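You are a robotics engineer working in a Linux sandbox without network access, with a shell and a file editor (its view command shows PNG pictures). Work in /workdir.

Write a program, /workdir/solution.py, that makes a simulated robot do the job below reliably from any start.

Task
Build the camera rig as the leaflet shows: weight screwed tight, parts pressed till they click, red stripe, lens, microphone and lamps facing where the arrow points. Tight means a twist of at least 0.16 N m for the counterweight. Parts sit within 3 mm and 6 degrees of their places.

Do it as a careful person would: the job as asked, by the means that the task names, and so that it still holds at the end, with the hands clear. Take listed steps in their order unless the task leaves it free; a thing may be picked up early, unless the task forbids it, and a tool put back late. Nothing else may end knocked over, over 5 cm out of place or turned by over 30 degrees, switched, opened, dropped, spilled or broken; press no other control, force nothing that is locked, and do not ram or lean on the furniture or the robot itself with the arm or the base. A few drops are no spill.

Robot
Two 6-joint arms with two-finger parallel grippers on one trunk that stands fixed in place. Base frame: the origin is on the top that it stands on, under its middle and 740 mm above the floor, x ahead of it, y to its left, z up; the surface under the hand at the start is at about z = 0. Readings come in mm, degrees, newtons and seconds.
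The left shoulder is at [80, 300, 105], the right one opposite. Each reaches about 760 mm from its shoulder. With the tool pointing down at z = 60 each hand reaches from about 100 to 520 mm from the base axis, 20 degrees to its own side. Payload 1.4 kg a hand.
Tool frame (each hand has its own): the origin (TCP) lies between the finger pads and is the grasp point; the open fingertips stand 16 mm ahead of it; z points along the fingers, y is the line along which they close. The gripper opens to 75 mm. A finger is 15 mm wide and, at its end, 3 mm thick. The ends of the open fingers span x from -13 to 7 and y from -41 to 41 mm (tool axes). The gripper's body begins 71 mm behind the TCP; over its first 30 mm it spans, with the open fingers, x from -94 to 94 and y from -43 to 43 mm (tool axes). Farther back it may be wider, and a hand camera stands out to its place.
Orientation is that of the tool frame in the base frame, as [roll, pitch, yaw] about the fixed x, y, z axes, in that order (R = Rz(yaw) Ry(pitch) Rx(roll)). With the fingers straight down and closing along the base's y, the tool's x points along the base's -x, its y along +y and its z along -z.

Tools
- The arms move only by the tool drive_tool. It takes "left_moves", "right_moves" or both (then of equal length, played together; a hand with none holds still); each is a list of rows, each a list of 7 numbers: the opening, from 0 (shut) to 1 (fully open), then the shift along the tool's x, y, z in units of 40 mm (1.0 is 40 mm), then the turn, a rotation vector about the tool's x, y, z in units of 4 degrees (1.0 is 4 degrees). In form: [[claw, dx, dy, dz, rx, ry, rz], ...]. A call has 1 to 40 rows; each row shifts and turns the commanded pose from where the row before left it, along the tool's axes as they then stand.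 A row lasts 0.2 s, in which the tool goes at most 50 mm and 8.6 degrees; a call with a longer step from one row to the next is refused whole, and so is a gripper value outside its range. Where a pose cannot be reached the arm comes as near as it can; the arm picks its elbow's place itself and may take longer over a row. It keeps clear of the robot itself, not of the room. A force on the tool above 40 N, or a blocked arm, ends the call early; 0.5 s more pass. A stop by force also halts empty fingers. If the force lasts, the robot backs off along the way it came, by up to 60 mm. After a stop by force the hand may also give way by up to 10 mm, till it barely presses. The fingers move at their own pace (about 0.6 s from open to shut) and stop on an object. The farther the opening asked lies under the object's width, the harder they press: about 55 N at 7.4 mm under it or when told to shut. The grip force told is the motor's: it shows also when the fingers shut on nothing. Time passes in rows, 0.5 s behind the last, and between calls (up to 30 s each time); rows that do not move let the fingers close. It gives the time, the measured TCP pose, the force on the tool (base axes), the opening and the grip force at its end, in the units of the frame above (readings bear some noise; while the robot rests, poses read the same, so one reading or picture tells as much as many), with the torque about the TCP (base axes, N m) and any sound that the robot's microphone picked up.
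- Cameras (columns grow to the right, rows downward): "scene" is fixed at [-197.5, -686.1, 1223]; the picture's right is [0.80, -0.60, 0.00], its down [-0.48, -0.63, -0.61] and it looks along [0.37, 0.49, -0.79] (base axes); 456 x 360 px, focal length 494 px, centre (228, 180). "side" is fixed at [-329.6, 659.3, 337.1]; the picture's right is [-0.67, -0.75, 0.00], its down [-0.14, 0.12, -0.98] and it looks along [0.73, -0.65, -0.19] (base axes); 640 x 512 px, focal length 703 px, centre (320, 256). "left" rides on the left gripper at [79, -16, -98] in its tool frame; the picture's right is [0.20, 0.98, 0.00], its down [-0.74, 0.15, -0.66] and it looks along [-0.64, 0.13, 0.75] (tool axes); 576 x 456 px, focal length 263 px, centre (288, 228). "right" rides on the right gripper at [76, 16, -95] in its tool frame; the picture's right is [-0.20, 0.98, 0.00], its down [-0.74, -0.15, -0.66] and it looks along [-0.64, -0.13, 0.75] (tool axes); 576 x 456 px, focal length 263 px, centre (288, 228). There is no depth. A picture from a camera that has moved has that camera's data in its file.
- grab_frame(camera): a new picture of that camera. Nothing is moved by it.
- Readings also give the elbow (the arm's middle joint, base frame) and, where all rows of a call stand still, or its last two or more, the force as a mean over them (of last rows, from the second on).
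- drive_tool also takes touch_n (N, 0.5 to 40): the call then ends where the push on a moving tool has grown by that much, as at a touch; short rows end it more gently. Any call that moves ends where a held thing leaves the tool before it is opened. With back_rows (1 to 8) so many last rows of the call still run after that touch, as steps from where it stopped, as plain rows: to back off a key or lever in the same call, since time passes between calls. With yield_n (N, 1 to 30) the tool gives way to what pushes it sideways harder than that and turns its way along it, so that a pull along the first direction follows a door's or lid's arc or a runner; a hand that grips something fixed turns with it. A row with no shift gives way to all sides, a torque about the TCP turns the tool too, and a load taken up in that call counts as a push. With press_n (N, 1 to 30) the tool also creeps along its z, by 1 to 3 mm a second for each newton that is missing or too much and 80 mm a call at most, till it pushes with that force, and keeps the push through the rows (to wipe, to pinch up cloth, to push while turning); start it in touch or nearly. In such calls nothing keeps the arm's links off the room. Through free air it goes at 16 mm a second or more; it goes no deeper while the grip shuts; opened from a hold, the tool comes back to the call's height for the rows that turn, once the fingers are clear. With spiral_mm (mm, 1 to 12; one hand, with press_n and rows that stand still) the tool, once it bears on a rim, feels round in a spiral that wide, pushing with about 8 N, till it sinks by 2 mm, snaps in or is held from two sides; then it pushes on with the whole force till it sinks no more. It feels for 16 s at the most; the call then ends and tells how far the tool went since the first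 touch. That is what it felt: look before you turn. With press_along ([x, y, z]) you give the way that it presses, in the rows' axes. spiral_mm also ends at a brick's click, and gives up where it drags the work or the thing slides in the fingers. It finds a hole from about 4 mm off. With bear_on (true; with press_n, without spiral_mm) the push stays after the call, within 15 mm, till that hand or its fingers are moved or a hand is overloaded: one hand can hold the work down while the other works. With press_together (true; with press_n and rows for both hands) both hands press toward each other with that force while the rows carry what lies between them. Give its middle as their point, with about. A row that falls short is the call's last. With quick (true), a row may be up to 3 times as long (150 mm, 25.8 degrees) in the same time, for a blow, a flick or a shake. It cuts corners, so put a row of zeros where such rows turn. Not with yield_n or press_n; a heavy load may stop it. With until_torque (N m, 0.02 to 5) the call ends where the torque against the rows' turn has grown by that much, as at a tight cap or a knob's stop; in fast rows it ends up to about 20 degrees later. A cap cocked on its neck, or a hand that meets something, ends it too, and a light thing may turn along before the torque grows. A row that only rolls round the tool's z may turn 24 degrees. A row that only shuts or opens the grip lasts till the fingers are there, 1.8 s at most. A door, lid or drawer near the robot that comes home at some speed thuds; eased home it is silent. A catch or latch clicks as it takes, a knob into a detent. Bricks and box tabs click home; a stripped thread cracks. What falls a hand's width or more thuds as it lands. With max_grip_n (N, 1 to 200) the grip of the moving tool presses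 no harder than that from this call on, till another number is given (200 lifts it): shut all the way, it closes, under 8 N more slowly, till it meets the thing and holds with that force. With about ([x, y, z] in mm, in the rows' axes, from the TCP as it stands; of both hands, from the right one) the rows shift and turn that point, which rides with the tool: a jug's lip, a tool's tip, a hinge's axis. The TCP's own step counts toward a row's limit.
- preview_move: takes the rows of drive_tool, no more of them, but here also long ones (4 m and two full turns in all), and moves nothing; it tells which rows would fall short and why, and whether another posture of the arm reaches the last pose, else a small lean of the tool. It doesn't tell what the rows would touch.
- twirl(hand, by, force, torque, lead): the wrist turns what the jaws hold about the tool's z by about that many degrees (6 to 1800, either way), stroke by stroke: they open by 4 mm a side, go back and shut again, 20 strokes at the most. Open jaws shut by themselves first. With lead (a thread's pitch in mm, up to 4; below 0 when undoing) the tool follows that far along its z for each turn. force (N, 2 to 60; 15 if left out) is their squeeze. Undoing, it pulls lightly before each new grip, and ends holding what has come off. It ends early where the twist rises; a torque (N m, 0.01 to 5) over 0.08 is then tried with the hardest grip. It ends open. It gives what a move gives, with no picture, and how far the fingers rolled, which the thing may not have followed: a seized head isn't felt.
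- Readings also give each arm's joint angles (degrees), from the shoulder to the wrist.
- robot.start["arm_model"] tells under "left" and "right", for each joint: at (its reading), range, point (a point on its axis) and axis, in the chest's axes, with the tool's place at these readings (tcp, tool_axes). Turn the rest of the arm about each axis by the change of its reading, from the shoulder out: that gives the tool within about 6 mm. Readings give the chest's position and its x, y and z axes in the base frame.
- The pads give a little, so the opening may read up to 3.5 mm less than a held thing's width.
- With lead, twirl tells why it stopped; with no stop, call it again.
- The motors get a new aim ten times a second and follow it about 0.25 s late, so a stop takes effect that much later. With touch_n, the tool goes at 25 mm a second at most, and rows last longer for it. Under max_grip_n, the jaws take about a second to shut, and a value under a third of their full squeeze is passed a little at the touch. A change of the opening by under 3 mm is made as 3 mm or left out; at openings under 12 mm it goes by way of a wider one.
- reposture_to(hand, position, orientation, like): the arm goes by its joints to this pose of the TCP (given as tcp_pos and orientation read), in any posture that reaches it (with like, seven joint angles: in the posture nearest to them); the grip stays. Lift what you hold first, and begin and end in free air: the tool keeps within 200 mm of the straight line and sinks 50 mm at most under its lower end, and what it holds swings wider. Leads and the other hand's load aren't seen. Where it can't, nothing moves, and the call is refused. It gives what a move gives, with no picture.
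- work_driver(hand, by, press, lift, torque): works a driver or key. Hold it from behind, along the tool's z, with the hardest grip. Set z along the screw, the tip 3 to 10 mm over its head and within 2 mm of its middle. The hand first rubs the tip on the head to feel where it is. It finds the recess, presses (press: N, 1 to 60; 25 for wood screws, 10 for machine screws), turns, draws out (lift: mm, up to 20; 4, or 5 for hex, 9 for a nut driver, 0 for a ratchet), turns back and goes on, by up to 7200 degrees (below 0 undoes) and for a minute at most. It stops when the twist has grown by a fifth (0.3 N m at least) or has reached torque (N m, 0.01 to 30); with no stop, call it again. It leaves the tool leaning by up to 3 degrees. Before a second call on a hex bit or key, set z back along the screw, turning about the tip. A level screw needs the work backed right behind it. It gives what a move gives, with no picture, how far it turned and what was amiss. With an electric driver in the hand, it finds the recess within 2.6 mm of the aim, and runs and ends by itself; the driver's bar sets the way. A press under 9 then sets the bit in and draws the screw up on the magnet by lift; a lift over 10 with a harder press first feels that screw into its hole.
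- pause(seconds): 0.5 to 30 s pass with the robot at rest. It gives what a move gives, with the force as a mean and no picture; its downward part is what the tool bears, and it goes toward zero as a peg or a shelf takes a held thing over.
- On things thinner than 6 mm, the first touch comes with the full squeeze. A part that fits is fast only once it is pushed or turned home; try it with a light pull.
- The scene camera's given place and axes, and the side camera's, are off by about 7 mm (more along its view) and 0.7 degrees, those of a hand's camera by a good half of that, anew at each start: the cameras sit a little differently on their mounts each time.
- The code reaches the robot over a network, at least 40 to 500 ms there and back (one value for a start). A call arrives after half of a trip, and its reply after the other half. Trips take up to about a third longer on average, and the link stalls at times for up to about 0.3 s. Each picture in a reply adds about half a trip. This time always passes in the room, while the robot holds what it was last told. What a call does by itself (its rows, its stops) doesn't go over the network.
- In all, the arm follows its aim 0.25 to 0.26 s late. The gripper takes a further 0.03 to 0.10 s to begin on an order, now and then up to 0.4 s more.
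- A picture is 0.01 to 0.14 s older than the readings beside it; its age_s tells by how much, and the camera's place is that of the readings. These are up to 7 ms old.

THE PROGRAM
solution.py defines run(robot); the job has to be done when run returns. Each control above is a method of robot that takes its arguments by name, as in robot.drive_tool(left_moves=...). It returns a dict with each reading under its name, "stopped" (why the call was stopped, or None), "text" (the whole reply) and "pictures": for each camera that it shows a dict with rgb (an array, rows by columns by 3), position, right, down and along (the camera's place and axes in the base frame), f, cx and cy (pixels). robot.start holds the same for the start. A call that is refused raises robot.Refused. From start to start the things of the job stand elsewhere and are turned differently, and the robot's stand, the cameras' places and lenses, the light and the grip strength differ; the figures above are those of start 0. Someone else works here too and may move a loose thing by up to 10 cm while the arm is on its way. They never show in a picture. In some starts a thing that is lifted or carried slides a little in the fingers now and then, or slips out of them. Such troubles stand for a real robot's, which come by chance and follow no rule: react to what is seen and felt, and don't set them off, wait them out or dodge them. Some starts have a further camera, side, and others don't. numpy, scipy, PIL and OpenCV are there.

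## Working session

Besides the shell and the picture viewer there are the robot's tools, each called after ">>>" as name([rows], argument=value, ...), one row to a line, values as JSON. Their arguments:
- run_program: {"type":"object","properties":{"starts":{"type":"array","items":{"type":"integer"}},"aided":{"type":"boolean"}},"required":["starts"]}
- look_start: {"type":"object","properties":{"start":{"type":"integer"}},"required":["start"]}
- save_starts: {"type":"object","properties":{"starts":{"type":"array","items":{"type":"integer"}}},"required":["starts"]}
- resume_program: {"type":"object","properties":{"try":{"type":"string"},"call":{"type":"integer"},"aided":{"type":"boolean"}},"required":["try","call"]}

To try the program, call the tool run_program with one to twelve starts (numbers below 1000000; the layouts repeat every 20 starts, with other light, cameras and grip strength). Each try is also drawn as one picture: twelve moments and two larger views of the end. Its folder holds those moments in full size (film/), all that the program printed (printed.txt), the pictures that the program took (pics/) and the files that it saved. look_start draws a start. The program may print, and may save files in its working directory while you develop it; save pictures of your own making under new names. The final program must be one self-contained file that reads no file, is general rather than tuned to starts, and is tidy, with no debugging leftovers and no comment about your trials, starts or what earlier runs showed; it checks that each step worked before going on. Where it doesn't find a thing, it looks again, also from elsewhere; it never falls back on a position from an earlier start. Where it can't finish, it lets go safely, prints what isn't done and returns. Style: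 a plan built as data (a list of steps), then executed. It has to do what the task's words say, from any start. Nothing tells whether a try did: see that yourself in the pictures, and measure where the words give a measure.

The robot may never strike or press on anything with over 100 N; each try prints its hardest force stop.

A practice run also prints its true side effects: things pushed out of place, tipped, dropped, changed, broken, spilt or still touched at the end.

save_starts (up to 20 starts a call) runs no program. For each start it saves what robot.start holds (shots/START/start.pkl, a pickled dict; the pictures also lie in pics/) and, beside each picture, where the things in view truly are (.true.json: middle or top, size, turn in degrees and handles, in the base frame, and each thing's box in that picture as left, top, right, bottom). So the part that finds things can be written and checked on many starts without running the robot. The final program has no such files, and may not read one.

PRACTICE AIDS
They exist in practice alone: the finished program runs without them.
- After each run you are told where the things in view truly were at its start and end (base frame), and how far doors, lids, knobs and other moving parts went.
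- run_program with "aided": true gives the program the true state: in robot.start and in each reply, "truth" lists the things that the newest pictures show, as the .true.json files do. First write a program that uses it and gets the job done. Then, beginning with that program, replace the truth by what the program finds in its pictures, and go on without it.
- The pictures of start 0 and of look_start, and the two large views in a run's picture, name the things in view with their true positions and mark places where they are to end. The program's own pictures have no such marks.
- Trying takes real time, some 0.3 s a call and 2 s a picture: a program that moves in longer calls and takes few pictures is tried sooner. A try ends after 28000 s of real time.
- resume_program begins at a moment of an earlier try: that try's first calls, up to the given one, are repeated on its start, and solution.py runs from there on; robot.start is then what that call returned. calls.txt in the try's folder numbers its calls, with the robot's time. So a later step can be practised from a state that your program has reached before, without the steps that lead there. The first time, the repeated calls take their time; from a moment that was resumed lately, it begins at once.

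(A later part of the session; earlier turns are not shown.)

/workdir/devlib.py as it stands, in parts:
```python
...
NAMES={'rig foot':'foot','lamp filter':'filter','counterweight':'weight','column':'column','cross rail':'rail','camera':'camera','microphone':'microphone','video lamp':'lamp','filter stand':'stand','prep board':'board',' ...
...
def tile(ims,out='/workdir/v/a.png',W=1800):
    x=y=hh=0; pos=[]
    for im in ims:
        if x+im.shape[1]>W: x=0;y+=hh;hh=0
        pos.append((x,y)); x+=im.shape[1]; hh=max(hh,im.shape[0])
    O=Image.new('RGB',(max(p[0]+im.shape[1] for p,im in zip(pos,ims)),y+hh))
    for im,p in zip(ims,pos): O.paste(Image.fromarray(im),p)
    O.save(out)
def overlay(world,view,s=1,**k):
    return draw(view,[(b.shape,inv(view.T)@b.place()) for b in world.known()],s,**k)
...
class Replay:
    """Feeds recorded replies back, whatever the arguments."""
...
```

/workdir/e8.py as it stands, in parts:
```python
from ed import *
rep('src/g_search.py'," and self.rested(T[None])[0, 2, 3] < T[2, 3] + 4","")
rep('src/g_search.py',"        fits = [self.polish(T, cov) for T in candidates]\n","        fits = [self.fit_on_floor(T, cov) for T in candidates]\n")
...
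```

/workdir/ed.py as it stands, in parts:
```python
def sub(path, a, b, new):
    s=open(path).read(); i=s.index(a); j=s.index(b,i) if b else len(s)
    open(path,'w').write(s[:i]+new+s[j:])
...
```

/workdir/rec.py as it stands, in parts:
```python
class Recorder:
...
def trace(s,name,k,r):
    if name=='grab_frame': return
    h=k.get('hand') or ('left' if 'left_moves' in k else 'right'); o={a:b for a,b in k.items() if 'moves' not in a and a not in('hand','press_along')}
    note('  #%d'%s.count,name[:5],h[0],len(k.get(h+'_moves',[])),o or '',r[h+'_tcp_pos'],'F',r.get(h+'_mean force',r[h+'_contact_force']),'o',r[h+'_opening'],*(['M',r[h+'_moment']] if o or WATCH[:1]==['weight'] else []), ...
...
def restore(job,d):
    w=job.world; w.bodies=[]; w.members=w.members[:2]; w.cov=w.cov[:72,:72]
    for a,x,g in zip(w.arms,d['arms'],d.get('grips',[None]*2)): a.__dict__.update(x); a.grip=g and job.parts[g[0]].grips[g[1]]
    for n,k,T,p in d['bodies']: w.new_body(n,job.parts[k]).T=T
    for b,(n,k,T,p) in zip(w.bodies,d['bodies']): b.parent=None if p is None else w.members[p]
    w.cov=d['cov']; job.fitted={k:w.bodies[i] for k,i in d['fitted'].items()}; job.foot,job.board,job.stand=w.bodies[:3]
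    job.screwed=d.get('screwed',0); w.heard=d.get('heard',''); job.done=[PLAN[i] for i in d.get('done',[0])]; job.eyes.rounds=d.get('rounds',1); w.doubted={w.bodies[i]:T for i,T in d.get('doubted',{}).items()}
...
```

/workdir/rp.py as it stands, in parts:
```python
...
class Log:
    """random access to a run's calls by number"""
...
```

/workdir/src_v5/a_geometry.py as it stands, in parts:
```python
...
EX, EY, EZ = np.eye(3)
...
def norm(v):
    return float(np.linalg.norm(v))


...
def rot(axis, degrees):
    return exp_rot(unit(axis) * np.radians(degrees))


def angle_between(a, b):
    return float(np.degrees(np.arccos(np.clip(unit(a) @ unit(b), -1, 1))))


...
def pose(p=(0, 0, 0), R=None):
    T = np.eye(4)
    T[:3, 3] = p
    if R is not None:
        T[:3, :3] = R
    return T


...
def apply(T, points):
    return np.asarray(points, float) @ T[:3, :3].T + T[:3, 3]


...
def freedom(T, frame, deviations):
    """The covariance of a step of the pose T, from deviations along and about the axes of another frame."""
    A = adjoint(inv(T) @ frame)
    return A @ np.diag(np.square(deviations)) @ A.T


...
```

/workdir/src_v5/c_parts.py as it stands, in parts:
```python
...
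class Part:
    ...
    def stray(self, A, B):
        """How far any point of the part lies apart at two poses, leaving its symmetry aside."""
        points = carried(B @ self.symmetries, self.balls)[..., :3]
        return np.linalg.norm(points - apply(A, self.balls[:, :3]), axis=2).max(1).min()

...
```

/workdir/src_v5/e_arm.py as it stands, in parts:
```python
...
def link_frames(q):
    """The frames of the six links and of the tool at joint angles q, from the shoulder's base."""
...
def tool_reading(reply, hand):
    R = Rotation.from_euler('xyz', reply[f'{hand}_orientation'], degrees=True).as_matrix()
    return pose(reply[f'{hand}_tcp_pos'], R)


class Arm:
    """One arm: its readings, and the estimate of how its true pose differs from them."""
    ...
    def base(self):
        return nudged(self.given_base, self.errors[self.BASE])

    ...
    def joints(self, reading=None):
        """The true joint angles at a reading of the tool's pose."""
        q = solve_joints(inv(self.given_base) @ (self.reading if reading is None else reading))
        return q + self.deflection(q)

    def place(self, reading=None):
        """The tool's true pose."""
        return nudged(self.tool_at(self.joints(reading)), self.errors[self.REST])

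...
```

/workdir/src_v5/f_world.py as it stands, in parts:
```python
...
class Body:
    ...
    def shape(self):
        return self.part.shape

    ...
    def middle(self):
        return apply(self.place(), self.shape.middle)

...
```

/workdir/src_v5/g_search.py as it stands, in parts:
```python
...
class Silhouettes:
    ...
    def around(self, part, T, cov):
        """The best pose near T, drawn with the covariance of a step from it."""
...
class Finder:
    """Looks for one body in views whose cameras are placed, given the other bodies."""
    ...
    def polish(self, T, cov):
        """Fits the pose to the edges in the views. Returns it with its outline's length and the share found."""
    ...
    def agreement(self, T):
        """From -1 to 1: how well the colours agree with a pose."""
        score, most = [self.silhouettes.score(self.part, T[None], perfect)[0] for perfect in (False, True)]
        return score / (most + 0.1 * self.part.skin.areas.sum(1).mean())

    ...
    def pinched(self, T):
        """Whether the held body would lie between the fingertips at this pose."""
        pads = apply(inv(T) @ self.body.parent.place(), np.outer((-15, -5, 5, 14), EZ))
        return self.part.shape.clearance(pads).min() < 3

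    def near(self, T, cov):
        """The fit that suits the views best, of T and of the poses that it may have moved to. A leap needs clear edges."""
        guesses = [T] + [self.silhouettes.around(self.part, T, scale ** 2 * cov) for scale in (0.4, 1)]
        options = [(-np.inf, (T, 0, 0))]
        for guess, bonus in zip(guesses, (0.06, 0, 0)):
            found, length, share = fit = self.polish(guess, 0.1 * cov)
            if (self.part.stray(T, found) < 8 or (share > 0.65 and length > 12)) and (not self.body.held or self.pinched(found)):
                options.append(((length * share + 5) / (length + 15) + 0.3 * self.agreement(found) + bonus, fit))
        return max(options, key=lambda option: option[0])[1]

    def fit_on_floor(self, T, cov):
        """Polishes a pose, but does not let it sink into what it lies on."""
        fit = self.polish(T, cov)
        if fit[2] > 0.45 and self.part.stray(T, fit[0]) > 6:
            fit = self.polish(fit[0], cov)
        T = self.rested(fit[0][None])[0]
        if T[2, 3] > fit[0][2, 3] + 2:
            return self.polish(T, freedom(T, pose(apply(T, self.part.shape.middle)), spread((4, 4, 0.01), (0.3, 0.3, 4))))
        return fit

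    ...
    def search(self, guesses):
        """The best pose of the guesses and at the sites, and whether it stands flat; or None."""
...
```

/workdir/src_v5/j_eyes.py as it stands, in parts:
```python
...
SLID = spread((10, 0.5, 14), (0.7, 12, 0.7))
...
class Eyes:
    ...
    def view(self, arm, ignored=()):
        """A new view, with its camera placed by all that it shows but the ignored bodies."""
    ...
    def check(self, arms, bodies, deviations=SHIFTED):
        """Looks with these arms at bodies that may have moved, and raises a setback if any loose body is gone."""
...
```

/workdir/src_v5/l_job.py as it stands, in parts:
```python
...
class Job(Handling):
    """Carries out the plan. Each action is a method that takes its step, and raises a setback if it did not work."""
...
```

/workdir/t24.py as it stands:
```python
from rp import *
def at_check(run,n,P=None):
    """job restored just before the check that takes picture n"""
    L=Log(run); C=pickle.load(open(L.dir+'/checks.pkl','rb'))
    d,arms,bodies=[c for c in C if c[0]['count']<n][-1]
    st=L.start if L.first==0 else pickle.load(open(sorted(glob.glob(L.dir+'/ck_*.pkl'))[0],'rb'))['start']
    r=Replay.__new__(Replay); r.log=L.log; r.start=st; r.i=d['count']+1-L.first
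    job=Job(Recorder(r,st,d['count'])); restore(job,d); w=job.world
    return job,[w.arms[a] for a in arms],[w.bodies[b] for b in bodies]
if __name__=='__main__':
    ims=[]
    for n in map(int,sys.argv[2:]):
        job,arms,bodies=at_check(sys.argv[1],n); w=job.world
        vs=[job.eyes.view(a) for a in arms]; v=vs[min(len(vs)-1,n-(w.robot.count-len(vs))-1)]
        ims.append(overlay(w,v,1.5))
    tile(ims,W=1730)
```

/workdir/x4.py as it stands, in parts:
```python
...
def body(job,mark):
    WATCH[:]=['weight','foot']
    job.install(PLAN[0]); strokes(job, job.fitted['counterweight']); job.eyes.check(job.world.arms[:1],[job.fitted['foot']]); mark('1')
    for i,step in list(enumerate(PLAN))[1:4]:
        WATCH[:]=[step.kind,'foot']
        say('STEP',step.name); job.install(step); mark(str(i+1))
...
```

```bash
cd /workdir; cat rp.py | head -60; cat load.py; grep -h "CHECK " runs/019_start131/trace.txt | head -20; python - <<'E'
import pickle
L=pickle.load(open('/workdir/runs/019_start131/log.pkl','rb'))
print(L[100][2].get('truth')[:2])
E
```

```text
from load import *
class Log:
    """random access to a run's calls by number"""
    def __init__(s,run):
        s.dir=f'/workdir/runs/{run}'; s.log=pickle.load(open(s.dir+'/log.pkl','rb')); s.start=s.log[0][2]
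        s.first=len(open(s.dir+'/calls.txt').read().strip().split('\n'))-(len(s.log)-1)
    def __getitem__(s,n): return s.log[n-s.first]
def resumed(run,ck,ckrun=None):
    L=Log(run); d=pickle.load(open(f'/workdir/runs/{ckrun or run}/ck_{ck}.pkl','rb'))
    r=Replay.__new__(Replay); r.log=L.log; r.start=L.start; r.i=d['count']+1-L.first
    rec=Recorder(r,d['start'],d['count']); job=Job(rec); restore(job,d); return job,L
class Stop(Exception): pass
def views_at(job,calls,todo,draw_=None):
    out=[]; w=job.world; fit=w.fit
    def f(view,doubtful=(),**k):
        s=fit(view,doubtful,**k)
        if w.robot.count in calls:
            out.append(draw_(w,view,s) if draw_ else overlay(w,view,1.5))
            if w.robot.count>=max(calls): raise Stop
        return s
    w.fit=f
    try: todo()
    except Stop: pass
    return out
import glob,pickle,json,time,sys
for _f in sorted(glob.glob('/workdir/src/*.py')): exec(compile(open(_f).read(),_f,'exec'))
exec(compile(open('/workdir/devlib.py').read(),'devlib.py','exec'))
exec(compile(open('/workdir/rec.py').read(),'rec.py','exec'))
     CHECK weight moved [0.1, 1.7, -1.8, 1.2, 0.2, 0.2] est [196.7, -207.2, 23.6, -7.8, 23.4, 158.8] true [196.0, -205.0, 24.0] y -164.0 t 25
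     CHECK weight moved [1.0, -0.8, -2.5, -1.1, 0.7, -0.4] est [197.5, -206.6, 22.4, 8.3, -22.0, -18.7] true [196.0, -205.0, 24.0] y -164.0 t 25
     CHECK weight moved [0.6, -0.1, -0.4, -0.0, -0.0, -0.0] est [201.6, -205.9, 43.9, 8.7, -23.0, -18.8] true [199.0, -205.0, 46.0] y -164.0 t 25
     CHECK foot moved [0.0, 0.0, 0.0, 0.0, -0.0, -0.0] est [319.2, -69.6, 27.0, 0.0, 0.0, -90.0] true [318.0, -70.0, 28.0] y -90.0 t 0
     CHECK weight moved [-0.9, -0.2, 0.4, -0.4, 1.8, -0.0] est [379.7, -75.3, 72.9, -0.9, -0.6, -89.8] true [378.0, -75.0, 75.0] y 122.0 t 4
     CHECK weight moved [-1.6, -0.9, 0.9, -0.4, 1.1, 0.1] est [381.3, -68.1, 63.6, -0.6, 0.9, -90.0] true [381.0, -71.0, 64.0] y 121.0 t 3
     CHECK weight moved [0.0, -0.2, 0.0, -0.2, 0.2, 0.0] est [380.4, -69.5, 59.9, -0.6, 0.7, -90.1] true [380.0, -71.0, 61.0] y 121.0 t 4
     CHECK foot moved [0.3, 0.2, 0.0, -0.0, 0.0, 0.1] est [319.4, -69.8, 27.0, 0.0, 0.1, -89.9] true [318.0, -70.0, 28.0] y -90.0 t 0
     CHECK weight moved [-0.1, 0.1, 0.0, 0.1, -0.0, -0.2] est [381.4, -69.6, 48.9, 0.1, 0.0, -90.1] true [380.0, -70.0, 49.0] y 121.0 t 0
     CHECK foot moved [1.8, 0.1, 0.1, 0.0, -0.0, 0.1] est [319.3, -71.6, 27.1, 0.1, 0.0, -89.9] true [318.0, -70.0, 28.0] y -90.0 t 0
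     CHECK column moved [0.1, -0.1, 0.0, -0.0, -0.0, -0.2] est [268.8, 70.9, 65.0, -0.0, -0.0, 0.8] true [268.0, 70.0, 65.0] y -90.0 t 0
     CHECK column moved [0.8, -0.9, 1.2, -1.7, -0.0, -0.6] est [269.9, 71.5, 88.0, -2.2, 0.4, 0.1] true [268.0, 70.0, 87.0] y -90.0 t 1
     CHECK foot moved [-1.4, -0.2, -0.1, -0.0, 0.1, 0.0] est [319.1, -70.3, 27.0, 0.0, 0.1, -89.8] true [318.0, -70.0, 28.0] y -90.0 t 0
     CHECK column moved [0.3, 0.3, -0.7, 1.6, -0.2, -1.0] est [299.1, -70.8, 124.3, 1.6, -0.3, -90.5] true [299.0, -70.0, 124.0] y -179.0 t 2
     CHECK column moved [0.1, 0.0, 0.1, -0.1, -0.0, -0.2] est [304.7, -70.0, 103.6, 0.0, 0.1, -90.2] true [304.0, -69.0, 104.0] y -179.0 t 0
     CHECK foot moved [-0.3, -0.1, -0.0, 0.0, 0.0, 0.0] est [318.9, -69.6, 26.9, 0.0, 0.1, -89.8] true [318.0, -70.0, 28.0] y -90.0 t 0
     CHECK rail moved [-0.0, -0.0, 0.0, -0.0, -0.0, -0.0] est [467.0, -69.3, 23.7, -0.5, 0.1, -89.9] true [465.0, -70.0, 24.0] y -90.0 t 0
     CHECK rail moved [-1.5, 0.6, -0.0, 0.9, 0.2, 0.1] est [465.1, -67.8, 43.4, -0.2, -0.1, -89.7] true [463.0, -70.0, 44.0] y -90.0 t 0
     CHECK foot moved [0.1, 0.1, -0.0, -0.0, -0.0, 0.0] est [319.1, -69.6, 26.9, 0.0, 0.1, -89.8] true [318.0, -70.0, 28.0] y -90.0 t 0
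     CHECK rail moved [0.3, -0.3, 0.1, -1.4, -0.2, -0.1] est [304.4, -73.1, 175.7, -1.4, -0.6, -90.1] true [303.0, -74.0, 176.0] y -90.0 t 1
[{'name': 'rig foot', 'centre': [318.0, -70.0, 28.0], 'size': [150.0, 180.0, 35.0], 'yaw': -90.0, 'tilt': 0, 'foot_top_z': [10.0, 45.0]}, {'name': 'lamp filter', 'centre': [273.0, -360.0, 49.0], 'size': [62.0, 4.0, 70.0], 'yaw': -90.0, 'tilt': 0, 'foot_top_z': [14.0, 84.0]}]
```

```bash
cd /workdir; cat > t60.py <<'E'
# held checks: big moves, with error before/after against truth
import cal
from t24 import *
import re
def truth_of(L,n,b,p):
    for k in (n,n+1,n-1):
        c=[t for t in L[k][2].get('truth') or [] if NAMES.get(t['name'])==b]
        if c: return min(c,key=lambda t:norm(p-t['centre']))
if __name__=='__main__':
  tot=0
  for run in sys.argv[1:]:
    L=Log(run); C=pickle.load(open(L.dir+'/checks.pkl','rb'))
    lines=[l for l in open(L.dir+'/trace.txt') if 'CHECK ' in l]; k=0
    for d,arms,bodies in C:
        for b in bodies:
            l=lines[k]; k+=1
            name,kind,T,p=d['bodies'][b]
            if p in (0,1):
                tot+=1
                m=np.array(eval(re.search(r'moved (\[.*?\])',l).group(1))); e=np.array(eval(re.search(r'est (\[.*?\])',l).group(1)))
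                t=re.search(r'true (\[.*?\])',l); err=(e[:3]-eval(t.group(1))).round(0) if t else None
                if norm(m[:3])>5 or norm(m[3:])>5 or (t and norm(err)>6): print(run[-3:],'#%d'%(d['count']+1),len(arms),name,m.tolist(),'err',err,'tilt est %.0f'%angle_between(Rotation.from_euler('xyz',e[3:],degrees=True).as_matrix()[:,2],EZ),l.split()[-1])
  print(tot)
E
python t60.py $(ls runs | grep -E '^01[89]')
```

```text
121 #213 2 column [-4.3, -0.1, -3.3, -0.2, 1.2, 0.6] err [ 2.  2. -0.] tilt est 2 2
121 #371 2 camera [-4.8, 0.3, -3.3, 0.2, 6.2, -0.1] err [3. 2. 0.] tilt est 8 8
121 #470 2 lamp [-4.6, 0.4, -4.8, 0.2, 2.8, -0.0] err [2. 0. 0.] tilt est 2 2
121 #536 2 lamp [-0.3, -6.4, 1.1, -5.3, 0.2, -0.3] err [2. 2. 1.] tilt est 2 2
122 #150 2 column [0.6, -4.8, 3.6, -1.4, -0.1, -2.8] err [ 0. -1.  1.] tilt est 1 2
122 #458 1 filter [5.3, -0.4, -0.1, -0.0, -1.1, 0.3] err [ 2. -1.  0.] tilt est 1 1
122 #461 1 filter [-3.8, 0.6, 6.4, 0.6, -4.1, 0.1] err [-4.  8.  5.] tilt est 40 38
122 #465 1 filter [9.8, 0.2, 3.8, 0.2, -19.1, 1.2] err [-6.  5.  9.] tilt est 43 47
122 #470 1 filter [-9.7, 0.3, -7.8, 0.2, 23.5, -1.0] err [2. 1. 2.] tilt est 39 39
123 #461 1 lamp [-0.2, 3.1, 2.0, 0.9, 0.0, 1.6] err [ 5. -2.  4.] tilt est 37 38
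124 #144 1 column [-4.9, 1.2, -2.9, 0.7, 2.4, 0.1] err [ 1.  4. -3.] tilt est 2 1
124 #148 2 column [3.6, 0.0, 3.8, -0.0, -2.2, -1.0] err [1. 1. 0.] tilt est 2 2
124 #193 1 microphone [0.2, 2.9, -2.2, 6.8, 0.2, 0.1] err [ 1.  3. -3.] tilt est 7 1
124 #471 1 filter [1.1, -0.1, 6.5, -0.1, 0.6, 0.3] err [-0.  2.  4.] tilt est 0 0
124 #565 1 filter [2.1, -1.0, 5.4, -1.3, 0.5, 0.7] err [-9. -8.  3.] tilt est 80 80
124 #613 1 filter [0.0, -0.0, -0.0, 0.0, -0.0, -0.0] err [-1. -8.  9.] tilt est 54 55
124 #621 1 filter [34.0, 1.7, -38.7, 1.4, -23.2, 1.3] err [-11.  36.  -1.] tilt est 74 55
125 #72 2 weight [2.1, -2.3, 0.4, -7.1, -6.8, -0.2] err [-1. -2.  1.] tilt est 9 8
126 #55 2 weight [-39.2, 38.4, 33.2, -1.9, -2.0, 0.1] err [39. 39. 32.] tilt est 4 1
126 #60 2 weight [-0.0, 0.0, 0.0, -0.0, 0.0, 0.0] err [36. 34. 40.] tilt est 6 8
126 #65 2 weight [0.3, -0.2, -3.7, -1.1, -1.1, -0.0] err [35. 32. 38.] tilt est 7 8
126 #297 1 weight [3.5, -5.1, -5.6, -6.6, -3.2, 0.6] err [-29. -26. -46.] tilt est 82 87
126 #301 1 weight [0.0, -0.0, 0.0, -0.0, 0.0, -0.0] err [ -5. -52. -32.] tilt est 90 94
127 #335 2 lamp [-1.5, 3.4, -4.6, 2.0, 0.8, 0.3] err [-1.  4.  0.] tilt est 2 2
127 #364 1 filter [-5.4, 0.5, 0.5, 0.4, 3.0, 0.2] err [1. 5. 0.] tilt est 5 5
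127 #368 2 filter [5.1, -0.4, 0.0, -0.1, -2.6, -0.0] err [0. 2. 1.] tilt est 5 5
129 #183 2 rail [-2.1, -0.5, -5.0, -1.1, 0.2, -0.5] err [-1. -1.  1.] tilt est 1 0
129 #199 2 rail [-1.4, -0.3, 0.7, -0.8, 5.6, -0.1] err [-2. -1.  1.] tilt est 2 2
133 #436 1 filter [-4.0, -0.4, -3.4, -0.7, 1.7, 0.5] err [ 2.  0. -3.] tilt est 1 1
134 #399 1 filter [8.4, -1.6, 11.2, -0.4, -0.3, -1.2] err [-14.   3.   4.] tilt est 81 80
134 #403 1 filter [2.7, 0.2, -0.6, 0.1, -1.3, 0.2] err [-13.  -5.   8.] tilt est 77 77
134 #410 1 filter [-7.9, -0.2, -12.9, -0.3, 1.0, 0.1] err [-2.  2.  2.] tilt est 77 77
136 #144 1 column [0.1, -1.7, 0.7, 0.8, -0.1, -0.8] err [ 0. -7.  1.] tilt est 1 1
136 #176 2 rail [-0.3, -0.0, 0.3, -0.4, -0.3, 0.1] err [ 1. -6.  0.] tilt est 2 3
136 #180 2 rail [-0.1, -0.2, -0.0, -0.5, -0.1, 0.0] err [ 0. -6.  1.] tilt est 1 1
136 #199 1 camera [-3.2, 1.2, 1.6, 0.7, 5.2, 0.9] err [-1. -4.  3.] tilt est 4 2
136 #202 2 camera [3.2, -0.2, -0.6, 0.0, -5.4, -0.4] err [ 0. -5.  1.] tilt est 5 5
136 #265 1 microphone [0.3, 0.6, 0.4, 0.5, -0.3, -0.3] err [ 1. -6. -0.] tilt est 1 1
136 #300 2 lamp [0.2, -6.2, -5.9, -3.2, -0.1, -0.1] err [ 1. -5.  1.] tilt est 4 3
136 #363 2 filter [-0.0, -0.2, 0.0, 0.0, -0.0, 0.2] err [-2. -6.  0.] tilt est 1 2
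137 #434 1 filter [22.8, 2.5, 11.9, 1.7, -40.0, 0.5] err [-0. -3.  4.] tilt est 50 52
137 #523 1 filter [0.1, -0.1, 0.2, -0.1, -5.4, 0.3] err [-0. -1.  3.] tilt est 62 43
137 #692 1 filter [-0.0, 0.0, -0.0, -0.0, -0.0, 0.0] err [-5. -2.  4.] tilt est 74 62
137 #702 1 filter [0.6, 0.2, -0.8, 0.4, -3.5, 0.2] err [ 0. -0.  7.] tilt est 87 29
138 #47 1 weight [0.7, 0.1, -0.3, 0.3, -1.5, -0.0] err [-7. -8.  0.] tilt est 2 0
138 #50 2 weight [-0.6, 0.2, 0.2, 0.1, 1.2, 0.0] err [-5. -8. -1.] tilt est 1 1
138 #53 2 weight [-0.4, 0.0, 0.2, 0.0, 0.8, 0.1] err [-4. -7. -1.] tilt est 1 1
138 #145 1 column [0.3, -0.2, -0.0, -0.1, -0.2, -0.8] err [-4. -6.  0.] tilt est 0 0
138 #148 2 column [0.1, -0.2, 0.2, 0.0, -0.0, -0.5] err [-6. -7. -0.] tilt est 0 0
138 #151 2 column [0.0, -0.1, 0.1, 0.0, -0.0, -0.2] err [-5. -6. -0.] tilt est 0 1
138 #176 1 rail [-0.8, -0.2, -2.1, -0.6, -0.4, 0.6] err [-6. -8. -1.] tilt est 2 1
138 #180 2 rail [-0.4, 0.1, 0.1, 0.1, 0.5, -0.2] err [-5. -6. -0.] tilt est 1 3
138 #183 2 rail [-0.2, 0.0, 0.1, 0.2, 0.0, -0.0] err [-5. -6.  0.] tilt est 0 2
138 #208 1 camera [-0.3, -0.1, -0.2, -0.2, 0.2, 0.1] err [-4. -5. -0.] tilt est 2 2
138 #210 1 camera [0.0, -0.0, -0.0, 0.0, -0.0, 0.0] err [-5. -4.  1.] tilt est 1 2
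138 #212 1 camera [0.1, -0.0, -0.1, 0.0, -0.0, -0.0] err [-5. -6.  1.] tilt est 1 1
138 #217 1 camera [-0.0, 0.1, 0.2, -0.0, -0.0, 0.0] err [-5. -6. -0.] tilt est 1 1
138 #265 1 microphone [0.1, 0.8, -0.4, 0.3, -0.1, -0.4] err [-3. -7.  0.] tilt est 1 1
138 #268 2 microphone [-0.0, 0.3, -0.1, 0.0, 0.3, -0.4] err [-5. -6.  1.] tilt est 1 0
138 #271 2 microphone [0.0, 0.1, -0.0, -0.1, 0.2, -0.2] err [-5. -6.  0.] tilt est 1 1
138 #294 1 lamp [-0.9, 0.2, 0.1, 0.2, 0.1, 0.2] err [-7. -8.  1.] tilt est 1 0
138 #296 1 lamp [-0.1, -0.1, 0.1, -0.0, -0.1, -0.0] err [-6. -7.  1.] tilt est 0 0
138 #309 1 lamp [-0.2, -0.1, 0.0, -0.0, 0.1, -0.2] err [-6. -7.  1.] tilt est 0 1
138 #312 2 lamp [0.0, 0.1, -0.1, -0.1, 0.0, -0.1] err [-6. -7.  0.] tilt est 0 0
138 #315 2 lamp [-0.0, -0.1, 0.0, -0.1, -0.0, 0.0] err [-6. -7.  0.] tilt est 0 1
138 #337 1 lamp [-0.0, 0.1, 0.3, 0.0, 0.1, -0.3] err [-7. -9.  1.] tilt est 91 91
138 #340 1 lamp [0.0, -0.0, 0.2, -0.1, -0.0, 0.0] err [-4. -6. -0.] tilt est 91 90
138 #354 1 lamp [-0.3, 0.4, 0.1, 0.3, 0.2, 0.1] err [-5. -6.  0.] tilt est 90 90
138 #356 1 lamp [0.2, 0.0, 0.0, -0.0, -0.1, 0.2] err [-5. -7. -1.] tilt est 0 0
138 #358 1 lamp [0.0, -0.0, 0.0, -0.0, -0.0, 0.0] err [-4. -7. -0.] tilt est 0 0
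138 #380 1 filter [0.1, 1.4, -0.1, 1.4, -0.1, -0.7] err [-6. -7. -1.] tilt est 1 0
138 #383 2 filter [-0.1, -0.4, 0.2, -0.1, -0.0, 0.1] err [-5. -6.  1.] tilt est 1 1
138 #387 2 filter [-0.1, -0.3, 0.3, -0.1, 0.1, 0.3] err [-6. -7.  1.] tilt est 0 1
138 #425 1 filter [-0.4, 1.4, 0.8, 1.2, 0.3, -0.4] err [-6. -8. -0.] tilt est 1 1
138 #429 2 filter [0.0, -0.4, 0.2, -0.5, -0.0, 0.1] err [-5. -6.  0.] tilt est 0 1
138 #432 2 filter [-0.0, -0.4, 0.1, -0.3, 0.0, 0.3] err [-4. -6.  0.] tilt est 1 1
710
```

```bash
cd /workdir; cat > t61.py <<'E'
# evaluate held checks offline: python t61.py RUNS ; env SL=mm,deg synthetic slide ; writes v/held_TAG_RUN.pkl
import cal,os,re
from t24 import *
from t60 import truth_of
SL=[float(x) for x in os.environ.get('SL','0,0').split(',')]; TAG=os.environ.get('TAG','a'); SHARE=float(os.environ.get('SHARE',0.15))
for run in sys.argv[1:]:
    L=Log(run); C=pickle.load(open(L.dir+'/checks.pkl','rb')); out=[]
    lines=[l for l in open(L.dir+'/trace.txt') if 'CHECK ' in l]; k=0; rng=np.random.default_rng(int(run[-3:]))
    r=Replay.__new__(Replay); r.log=L.log; r.start=L.start; job=Job(Recorder(r,L.start,0)); w=job.world
    for d,arms,bodies in C:
        pick=None
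        for b in bodies:
            l=lines[k]; k+=1; name,kind,T,p=d['bodies'][b]
            if p in (0,1):
                m=np.array(eval(re.search(r'moved (\[.*?\])',l).group(1)))
                if rng.random()<SHARE or (not SL[0] and (norm(m[:3])>4 or norm(m[3:])>4)): pick=b
        if pick is None: continue
        import copy as cp
        r.i=d['count']+1; w.robot.count=d['count']; restore(job,cp.deepcopy(d)); body=w.bodies[pick]; n=d['count']+len(arms)
        tf=truth_of(L,n,'foot',job.foot.middle()) or next((t for j in range(n,0,-1) for t in [truth_of(L,j,'foot',job.foot.middle())] if t),None)
        t=truth_of(L,n,body.name,body.middle())
        if not t or not tf: continue
        def err():
            e=body.middle()-t['centre']-(job.foot.middle()-tf['centre'])*(1,1,0); return norm(e),angle_between(body.place()[:3,2],EZ)-t['tilt']
        if SL[0]:
            a=rng.uniform(0,6.3); body.T=pose((SL[0]*np.cos(a),0,SL[0]*np.sin(a)),rot(EY,SL[1]*rng.choice([-1,1])))@body.T
        e0=err()
        try: job.eyes.check([w.arms[a] for a in arms],[w.bodies[b] for b in bodies])
        except Setback as s: pass
        out.append((run[-3:],d['count']+1,len(arms),body.name,e0,err()))
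    pickle.dump(out,open(f'v/held_{TAG}_{run}.pkl','wb'))
E
cat > t62.py <<'E'
import pickle,glob,sys,numpy as np
D=[{(r[0],r[1]):r for f in glob.glob(f'/workdir/v/held_{t}_0*.pkl') for r in pickle.load(open(f,'rb'))} for t in sys.argv[1:]]
keys=sorted(set.intersection(*map(set,D)))
for k in keys:
    rs=[d[k] for d in D]
    if rs[0][4][0]<25 and max(max(r[5][0],abs(r[5][1])*0.8) for r in rs)>float(__import__('os').environ.get('TH',4.5)): print(*rs[0][:4],'before %.0f/%.0f'%rs[0][4],*['-> %.0f/%.0f'%r[5] for r in rs])
for n in (1,2):
    ks=[k for k in keys if D[0][k][2]==n and D[0][k][4][0]<25]
    print(n,'views',len(ks),'before %.2f'%np.mean([D[0][k][4][0] for k in ks]),*['| %.2f mm %.2f deg'%(np.mean([d[k][5][0] for k in ks]),np.mean([abs(d[k][5][1]) for k in ks])) for d in D])
E
cat both.sh; R=$(ls runs | grep -E '^01[89]'); time TAG=a bash both.sh t61.py o1.txt $R; cat o1.txt | tail; python t62.py a
```

```text
# both.sh script out args...  (two processes)
s=$1; o=$2; shift 2; a=(); b=(); i=0; for x in "$@"; do if (( i++ % 2 )); then b+=($x); else a+=($x); fi; done
python $s "${a[@]}" > $o.a 2>&1 & python $s "${b[@]}" > $o.b 2>&1; wait; cat $o.a $o.b | sort -t_ -k2 > $o; rm $o.a $o.b
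121 194 1 column before 14/-3 -> 5/1
121 210 1 column before 2/1 -> 2/6
122 461 1 filter before 2/0 -> 19/16
122 465 1 filter before 10/-2 -> 12/-3
124 565 1 filter before 9/-1 -> 9/-1
124 621 1 filter before 14/-1 -> 15/-1
125 72 2 weight before 2/-7 -> 8/-2
134 399 1 filter before 3/0 -> 16/0
137 434 1 filter before 2/0 -> 5/-2
137 481 1 filter before 7/-5 -> 5/-3
137 523 1 filter before 6/16 -> 3/19
137 611 1 filter before 6/17 -> 6/17
1 views 70 before 2.92 | 2.89 mm 1.49 deg
2 views 63 before 2.05 | 1.22 mm 0.69 deg
real	3m59.940s
user	7m48.125s
sys	0m4.101s
```

```bash
cd /workdir; cat > t63.py <<'E'
# details of near() at given checks: RUN:CALL ...
import cal
from t24 import *
from t60 import truth_of
ims=[]
for x in sys.argv[1:]:
    s,n=x.split(':'); run=glob.glob(f'runs/*_start{s}')[-1][5:]; n=int(n)
    job,arms,bodies=at_check(run,n); w=job.world; b=[b for b in bodies if b.held][0]; L=Log(run)
    V=[job.eyes.view(a,[b]) for a in arms]; F=Finder(w,V,b); T=b.place(); cov=freedom(T,b.parent.place(),SLID)
    t=truth_of(L,n,b.name,b.middle()); tf=next((t for j in range(n,0,-1) for t in [truth_of(L,j,'foot',job.foot.middle())] if t),None)
    def err(T): return '%.0f/%.0f'%(norm(apply(T,b.shape.middle)-t['centre']-(job.foot.middle()-tf['centre'])*(1,1,0)),angle_between(T[:3,2],EZ)-t['tilt'])
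    print(x,b.name,len(V),'before',err(T))
    G=[('stay',T,0.005),('T',T,0.1)]+[('c%.1f'%s,F.silhouettes.around(b.part,T,s*s*cov),0.1) for s in (0.4,1)]
    for nm,g,k in G:
        f=F.polish(g,k*cov); print('   %5s stray %.0f len %.0f share %.2f agree %.2f err %s'%(nm,b.part.stray(T,f[0]),f[1],f[2],F.agreement(f[0]),err(f[0])))
    ims+=[overlay(w,v,1) for v in V]
tile(ims[:6],W=1730)
E
python t63.py 122:461 134:399 137:434 125:72 121:194 121:210 121:213 121:371 121:470 136:300 130:52
```

```text
122:461 filter 1 before 2/0
    stay stray 0 len 30 share 0.60 agree 0.56 err 2/0
       T stray 3 len 29 share 0.66 agree 0.55 err 4/0
    c0.4 stray 18 len 26 share 0.74 agree 0.52 err 15/4
    c1.0 stray 34 len 32 share 0.71 agree 0.69 err 19/16
134:399 filter 1 before 3/0
    stay stray 1 len 54 share 0.78 agree 0.22 err 2/0
       T stray 4 len 55 share 0.97 agree 0.03 err 2/0
    c0.4 stray 7 len 54 share 0.97 agree 0.02 err 4/0
    c1.0 stray 14 len 52 share 0.91 agree 0.72 err 16/1
137:434 filter 1 before 2/0
    stay stray 1 len 27 share 0.85 agree 0.55 err 2/1
       T stray 2 len 29 share 0.85 agree 0.52 err 2/-0
    c0.4 stray 12 len 29 share 0.82 agree 0.57 err 10/-1
    c1.0 stray 35 len 36 share 0.91 agree 0.60 err 5/-3
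125:72 weight 2 before 2/-7
    stay stray 1 len 86 share 0.41 agree 0.09 err 2/-7
       T stray 7 len 82 share 0.56 agree 0.10 err 6/-4
    c0.4 stray 24 len 52 share 0.07 agree 0.41 err 19/6
    c1.0 stray 49 len 39 share 0.15 agree 0.41 err 37/20
121:194 column 1 before 3/-1
    stay stray 2 len 77 share 0.85 agree 0.34 err 2/-1
       T stray 4 len 75 share 0.81 agree 0.25 err 5/-1
    c0.4 stray 19 len 80 share 0.30 agree 0.54 err 15/5
    c1.0 stray 29 len 82 share 0.25 agree 0.58 err 24/8
121:210 column 1 before 2/1
    stay stray 1 len 49 share 0.81 agree 0.75 err 2/1
       T stray 5 len 49 share 0.82 agree 0.70 err 3/6
    c0.4 stray 12 len 53 share 0.75 agree 0.81 err 1/8
    c1.0 stray 36 len 38 share 0.42 agree 0.85 err 25/16
121:213 column 2 before 3/-1
    stay stray 1 len 132 share 0.43 agree 0.78 err 3/-1
       T stray 6 len 139 share 0.98 agree 0.89 err 2/0
    c0.4 stray 6 len 139 share 0.97 agree 0.90 err 2/0
    c1.0 stray 6 len 139 share 0.95 agree 0.91 err 2/-0
121:371 camera 2 before 4/-5
    stay stray 7 len 155 share 0.73 agree 0.62 err 1/-3
       T stray 10 len 182 share 0.95 agree 0.71 err 1/-0
    c0.4 stray 10 len 185 share 0.96 agree 0.70 err 1/0
    c1.0 stray 10 len 146 share 0.86 agree 0.75 err 1/-0
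121:470 lamp 2 before 6/-1
    stay stray 4 len 132 share 0.64 agree 0.42 err 5/-0
       T stray 7 len 133 share 0.96 agree 0.61 err 1/0
    c0.4 stray 7 len 138 share 0.96 agree 0.61 err 1/0
    c1.0 stray 7 len 142 share 0.85 agree 0.58 err 1/0
136:300 lamp 2 before 8/-2
    stay stray 4 len 141 share 0.42 agree 0.04 err 7/-1
       T stray 7 len 145 share 0.46 agree 0.30 err 3/0
    c0.4 stray 9 len 139 share 0.95 agree 0.53 err 1/1
    c1.0 stray 9 len 144 share 0.95 agree 0.52 err 1/1
130:52 weight 1 before 344/23
    stay stray 0 len 74 share 0.61 agree 0.23 err 344/24
       T stray 3 len 72 share 0.75 agree 0.26 err 345/20
    c0.4 stray 4 len 72 share 0.74 agree 0.27 err 346/20
    c1.0 stray 7 len 72 share 0.66 agree 0.34 err 348/19
```

View /workdir/v/a.png

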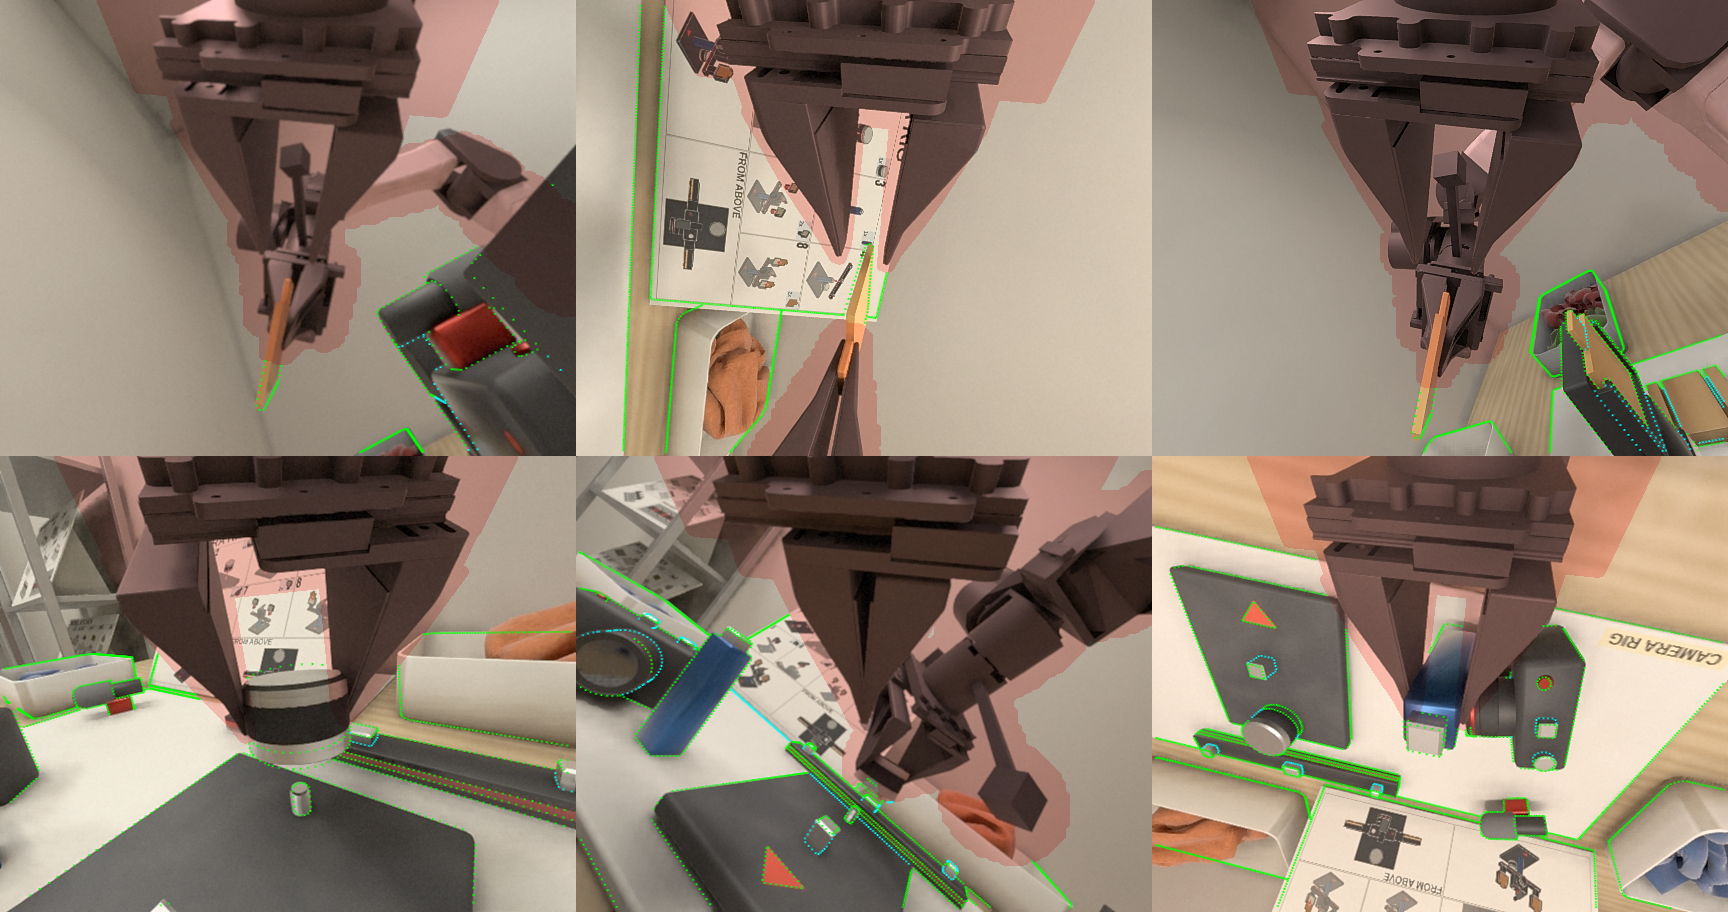

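```bash
cd /workdir; python - <<'E'
from ed import *
sub('src/g_search.py','    def near(self, T, cov):','    def fit_on_floor','''    def near(self, T, cov):
        """The fit that suits the views best, of T and of the poses that it may have moved to. A move has to show in the edges."""
        def worth(found, length, share):
            stray = self.part.stray(T, found)
            if (stray > 8 and (share < 0.7 or length < 15)) or (self.body.held and not self.pinched(found)):
                return -1
            return (length * share + 5) / (length + 15) + 0.15 * self.agreement(found) - 0.005 * min(stray, 30)

        stay = self.polish(T, 0.005 * cov)
        if stay[1] > 25 and stay[2] > 0.9:
            return stay
        guesses = [T] + [self.silhouettes.around(self.part, T, scale ** 2 * cov) for scale in (0.4, 1)]
        moved = max((self.polish(guess, 0.1 * cov) for guess in guesses), key=lambda fit: worth(*fit))
        return moved if worth(*moved) > worth(*stay) + 0.05 else stay

''')
E
R=$(ls runs | grep -E '^01[89]'); cp -r src /tmp/src_new; cp src_v5/g_search.py src/g_search.py; SL=7,5 SHARE=0.12 TAG=sa bash both.sh t61.py o1.txt $R; cp /tmp/src_new/g_search.py src/; rm -r /tmp/src_new; TAG=b bash both.sh t61.py o1.txt $R; python t62.py a b
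```

```text
121 194 1 column before 14/-3 -> 5/1 -> 2/-1
121 210 1 column before 2/1 -> 2/6 -> 2/1
122 461 1 filter before 2/0 -> 19/16 -> 3/1
122 465 1 filter before 10/-2 -> 12/-3 -> 11/-4
124 565 1 filter before 9/-1 -> 9/-1 -> 9/-1
124 621 1 filter before 14/-1 -> 15/-1 -> 15/-1
125 72 2 weight before 2/-7 -> 8/-2 -> 8/-2
134 399 1 filter before 3/0 -> 16/0 -> 16/0
137 434 1 filter before 2/0 -> 5/-2 -> 1/0
137 481 1 filter before 7/-5 -> 5/-3 -> 7/-5
137 523 1 filter before 6/16 -> 3/19 -> 3/19
137 611 1 filter before 6/17 -> 6/17 -> 6/17
1 views 70 before 2.92 | 2.89 mm 1.49 deg | 2.40 mm 1.18 deg
2 views 63 before 2.05 | 1.22 mm 0.69 deg | 1.23 mm 0.66 deg
```

```bash
cd /workdir; R=$(ls runs | grep -E '^01[89]'); SL=7,5 SHARE=0.12 TAG=sb bash both.sh t61.py o1.txt $R; TH=6 python t62.py sa sb
```

```text
122 283 1 microphone before 6/5 -> 6/5 -> 6/5
125 72 2 weight before 8/-3 -> 8/-6 -> 8/-6
125 239 2 rail before 6/4 -> 10/-0 -> 10/-0
125 271 1 rail before 8/4 -> 8/0 -> 8/0
127 47 1 weight before 6/1 -> 7/1 -> 7/1
130 220 1 weight before 7/4 -> 5/0 -> 7/5
135 218 2 camera before 8/4 -> 8/2 -> 8/2
137 366 1 lamp before 8/5 -> 1/0 -> 7/5
137 566 1 filter before 4/34 -> 3/33 -> 4/34
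137 692 1 filter before 3/10 -> 3/10 -> 3/10
138 337 1 lamp before 8/-5 -> 7/-10 -> 7/-10
139 369 1 filter before 10/-1 -> 10/-3 -> 10/-3
1 views 37 before 7.10 | 3.19 mm 2.74 deg | 3.32 mm 2.85 deg
2 views 50 before 7.59 | 1.59 mm 0.82 deg | 1.66 mm 0.97 deg
```

```bash
cd /workdir; grep -ho "would meet [a-z' ]*" runs/01*/trace.txt | sort | uniq -c; grep -H "would meet the robot" runs/01*/trace.txt | cut -c1-260 | head -30; cat > t64.py <<'E'
import cal
from rp import *
rows=[]
for run in sys.argv[1:]:
    L=Log(run); 
    for n,(name,k,r) in enumerate(L.log):
        if name!='drive_tool': continue
        h='left' if 'left_moves' in k else 'right'; s=1 if h=='left' else -1
        a=Arm(h,L.start) if n<3 or a.name!=h else a
        a.reading=tool_reading(r,h); q=a.joints(); F=a.base@link_frames(q)
        w=F[3:7,:3,3]*(1,s,1)
        rows.append((run[-3:],n,h,'body' in r['text'] and 'meet' in r['text'],w))
pickle.dump(rows,open('v/wrist.pkl','wb'))
for r in sorted(rows,key=lambda r:r[4][:,0].min())[:400]:
    if r[4][:,0].min()<110 and r[4][:3,1].min()<260 or r[3]: print(r[:4],r[4][[0,1,3]].round().astype(int).tolist())
E
python t64.py $(ls runs | grep -E '^01[89]') | awk 'NR<=70'
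```

```text
     11 would meet the other arm
      7 would meet the robot's body
runs/018_start121/trace.txt:  #195 drive l 8  [240.3, 236.9, 97.6] F [1.2, 0.5, -0.8] o 25.5 left hand out of reach, approached as far as the arm can: row 8 (row 8: the arm would meet the robot's body; short by 3.0 mm and 1.0 degrees)  {colu 233 234 78 y103 t8
runs/018_start121/trace.txt:  #196 drive l 2  [240.3, 236.9, 97.6] F [0.4, 1.2, -0.2] o 25.5 left hand out of reach, approached as far as the arm can: row 1 (row 1: the arm would meet the robot's body; short by 3.0 mm and 1.0 degrees)  {colu 233 234 78 y103 t8
runs/018_start121/trace.txt:  #199 drive l 3  [239.5, 236.2, 103.2] F [-0.7, -1.0, -1.3] o 36.4 left hand out of reach, approached as far as the arm can: row 2 (row 2: the arm would meet the robot's body; short by 6.0 mm and 0.0 degrees)  {colu 240 230 65 y97 
runs/018_start121/trace.txt:  #200 drive l 5  [239.5, 236.2, 103.2] F [0.4, -1.2, -1.5] o 36.4 left hand out of reach, approached as far as the arm can: row 1 (row 1: the arm would meet the robot's body; short by 9.0 mm and 0.0 degrees)  {colu 240 230 65 y97 t
runs/019_start130/trace.txt:  #627 drive l 10  [198.3, 207.3, 85.8] F [-0.3, -2.4, 0.6] o 41.0 left hand out of reach, approached as far as the arm can: row 9 (row 9: the arm would meet the robot's body; short by 10.0 mm and 0.0 degrees) | stops so far: 1  {la
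runs/019_start130/trace.txt:  #628 drive l 3  [198.3, 207.4, 85.8] F [-1.0, -1.3, 0.4] o 41.0 left hand out of reach, approached as far as the arm can: row 1 (row 1: the arm would meet the robot's body; short by 6.0 mm and 0.0 degrees) | stops so far: 1  {lamp
runs/019_start130/trace.txt:  #629 drive l 3  [198.3, 207.4, 85.8] F [-1.0, -1.7, 0.7] o 41.0 left hand out of reach, approached as far as the arm can: row 1 (row 1: the arm would meet the robot's body; short by 6.0 mm and 0.0 degrees) | stops so far: 1  {lamp
('134', 345, 'right', False) [[1, 86, 421], [-10, 44, 361], [115, -15, 258]]
('129', 181, 'right', False) [[41, 157, 551], [33, 100, 504], [-6, -6, 374]]
('137', 437, 'left', False) [[2, -91, 283], [-2, -114, 212], [159, -138, 156]]
('137', 445, 'left', False) [[2, -91, 307], [-1, -114, 237], [158, -139, 177]]
('137', 444, 'left', False) [[3, -91, 274], [0, -114, 204], [159, -138, 144]]
('124', 638, 'left', False) [[14, -47, 308], [8, -97, 254], [129, -188, 173]]
('124', 395, 'left', False) [[18, -12, 403], [15, -38, 334], [147, -104, 247]]
('124', 266, 'left', False) [[22, 68, 415], [17, 43, 346], [138, 6, 228]]
('134', 514, 'right', False) [[24, 101, 409], [19, 75, 340], [163, 48, 249]]
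('124', 147, 'left', False) [[22, 40, 387], [20, 23, 315], [126, 7, 180]]
('120', 195, 'left', False) [[26, -9, 324], [22, -46, 261], [180, -52, 194]]
('124', 672, 'left', False) [[27, -51, 299], [22, -103, 247], [140, -196, 163]]
('120', 194, 'left', False) [[26, -5, 330], [22, -43, 267], [178, -52, 195]]
('124', 444, 'right', False) [[29, 65, 439], [24, 28, 375], [132, -52, 269]]
('120', 678, 'right', False) [[34, 144, 537], [25, 92, 484], [32, 4, 337]]
('137', 439, 'left', False) [[28, -96, 255], [26, -124, 187], [186, -147, 130]]
('120', 391, 'right', False) [[28, 94, 388], [27, 87, 315], [174, 95, 226]]
('120', 390, 'right', False) [[30, 122, 427], [27, 104, 356], [81, 88, 194]]
('137', 443, 'left', False) [[30, -96, 252], [28, -125, 183], [188, -147, 125]]
('124', 675, 'left', False) [[33, 10, 283], [28, -49, 239], [85, -187, 154]]
('122', 526, 'right', False) [[36, 121, 519], [29, 70, 466], [70, -16, 323]]
('124', 146, 'left', False) [[32, 47, 405], [30, 25, 334], [124, 1, 192]]
('124', 394, 'left', False) [[59, 160, 553], [59, 100, 509], [30, -47, 424]]
('134', 511, 'left', False) [[36, 89, 373], [31, 48, 311], [168, 15, 213]]
('124', 636, 'left', False) [[34, -65, 343], [31, -112, 287], [145, -199, 191]]
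('136', 201, 'left', False) [[37, 45, 348], [32, -10, 299], [146, -109, 217]]
('139', 481, 'right', False) [[38, 103, 303], [33, 51, 251], [197, 35, 204]]
('139', 482, 'right', False) [[38, 103, 288], [33, 51, 236], [197, 35, 189]]
('127', 184, 'right', False) [[37, 78, 418], [33, 48, 350], [150, 9, 230]]
('127', 455, 'left', False) [[36, 93, 382], [34, 71, 311], [175, 68, 214]]
('137', 390, 'left', False) [[40, 61, 514], [37, 24, 450], [156, -32, 339]]
('130', 402, 'right', False) [[40, 92, 324], [37, 62, 256], [175, 50, 154]]
('120', 559, 'right', False) [[83, 171, 492], [93, 121, 438], [37, 21, 310]]
('122', 186, 'left', False) [[39, -78, 354], [38, -84, 280], [188, -56, 200]]
('131', 502, 'right', False) [[40, 76, 402], [39, 65, 328], [184, 83, 238]]
('122', 185, 'left', False) [[40, -63, 370], [39, -72, 297], [179, -49, 200]]
('124', 706, 'right', False) [[44, 55, 453], [42, 18, 389], [145, -57, 274]]
('125', 689, 'right', False) [[95, 141, 523], [105, 97, 465], [42, -21, 356]]
('137', 440, 'left', False) [[44, -99, 240], [42, -131, 174], [203, -153, 117]]
('137', 442, 'left', False) [[44, -98, 240], [42, -130, 174], [202, -153, 114]]
('137', 441, 'left', False) [[44, -99, 240], [43, -130, 173], [202, -153, 114]]
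('132', 249, 'left', False) [[46, 60, 395], [43, 16, 335], [171, -40, 234]]
('132', 674, 'right', False) [[43, 17, 361], [44, 21, 288], [194, 56, 212]]
('125', 202, 'right', False) [[74, 116, 500], [78, 74, 439], [44, 9, 283]]
('124', 674, 'left', False) [[48, 129, 450], [44, 76, 399], [154, -14, 302]]
('137', 181, 'right', False) [[46, 64, 383], [45, 38, 313], [171, -15, 210]]
('132', 248, 'left', False) [[47, 61, 475], [45, 17, 416], [172, -39, 315]]
('122', 523, 'left', False) [[47, 49, 402], [45, 14, 337], [174, -7, 225]]
('135', 180, 'left', False) [[46, -65, 380], [45, -80, 308], [188, -65, 213]]
('135', 179, 'left', False) [[46, -47, 394], [45, -65, 322], [177, -56, 211]]
('120', 379, 'right', False) [[45, 95, 361], [45, 92, 287], [143, 83, 145]]
('128', 180, 'right', False) [[48, 80, 324], [46, 26, 275], [165, -62, 187]]
('139', 440, 'right', False) [[49, 93, 451], [46, 40, 400], [168, -45, 314]]
('130', 434, 'right', False) [[46, -67, 350], [46, -61, 276], [196, -20, 202]]
('120', 679, 'right', False) [[47, 47, 387], [47, 46, 313], [189, 78, 222]]
('126', 50, 'right', False) [[49, 71, 323], [47, 25, 265], [177, -27, 165]]
('130', 433, 'right', False) [[47, -37, 378], [47, -39, 305], [177, -6, 197]]
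('126', 51, 'right', False) [[50, 78, 253], [47, 29, 197], [207, 5, 138]]
('136', 175, 'left', False) [[50, 45, 327], [48, -12, 280], [163, -109, 197]]
('123', 205, 'right', False) [[49, 91, 419], [48, 73, 347], [117, 76, 190]]
('123', 186, 'right', False) [[49, 88, 417], [48, 70, 345], [120, 74, 189]]
('125', 203, 'right', False) [[50, 92, 303], [49, 61, 236], [177, 44, 123]]
('123', 206, 'right', False) [[49, 57, 384], [49, 50, 311], [188, 79, 214]]
('123', 187, 'right', False) [[49, 56, 383], [49, 48, 309], [190, 77, 214]]
('125', 548, 'right', False) [[53, 159, 551], [50, 102, 503], [50, 2, 364]]
('122', 486, 'right', False) [[54, 158, 183], [50, 86, 200], [189, -9, 234]]
('137', 564, 'left', False) [[54, 198, 442], [51, 147, 390], [110, 32, 276]]
('125', 235, 'right', False) [[52, 93, 386], [51, 62, 319], [179, 46, 206]]
('120', 177, 'left', False) [[52, 49, 373], [51, 1, 317], [185, -34, 215]]
('129', 187, 'right', False) [[52, 84, 410], [51, 51, 344], [166, 20, 220]]
```

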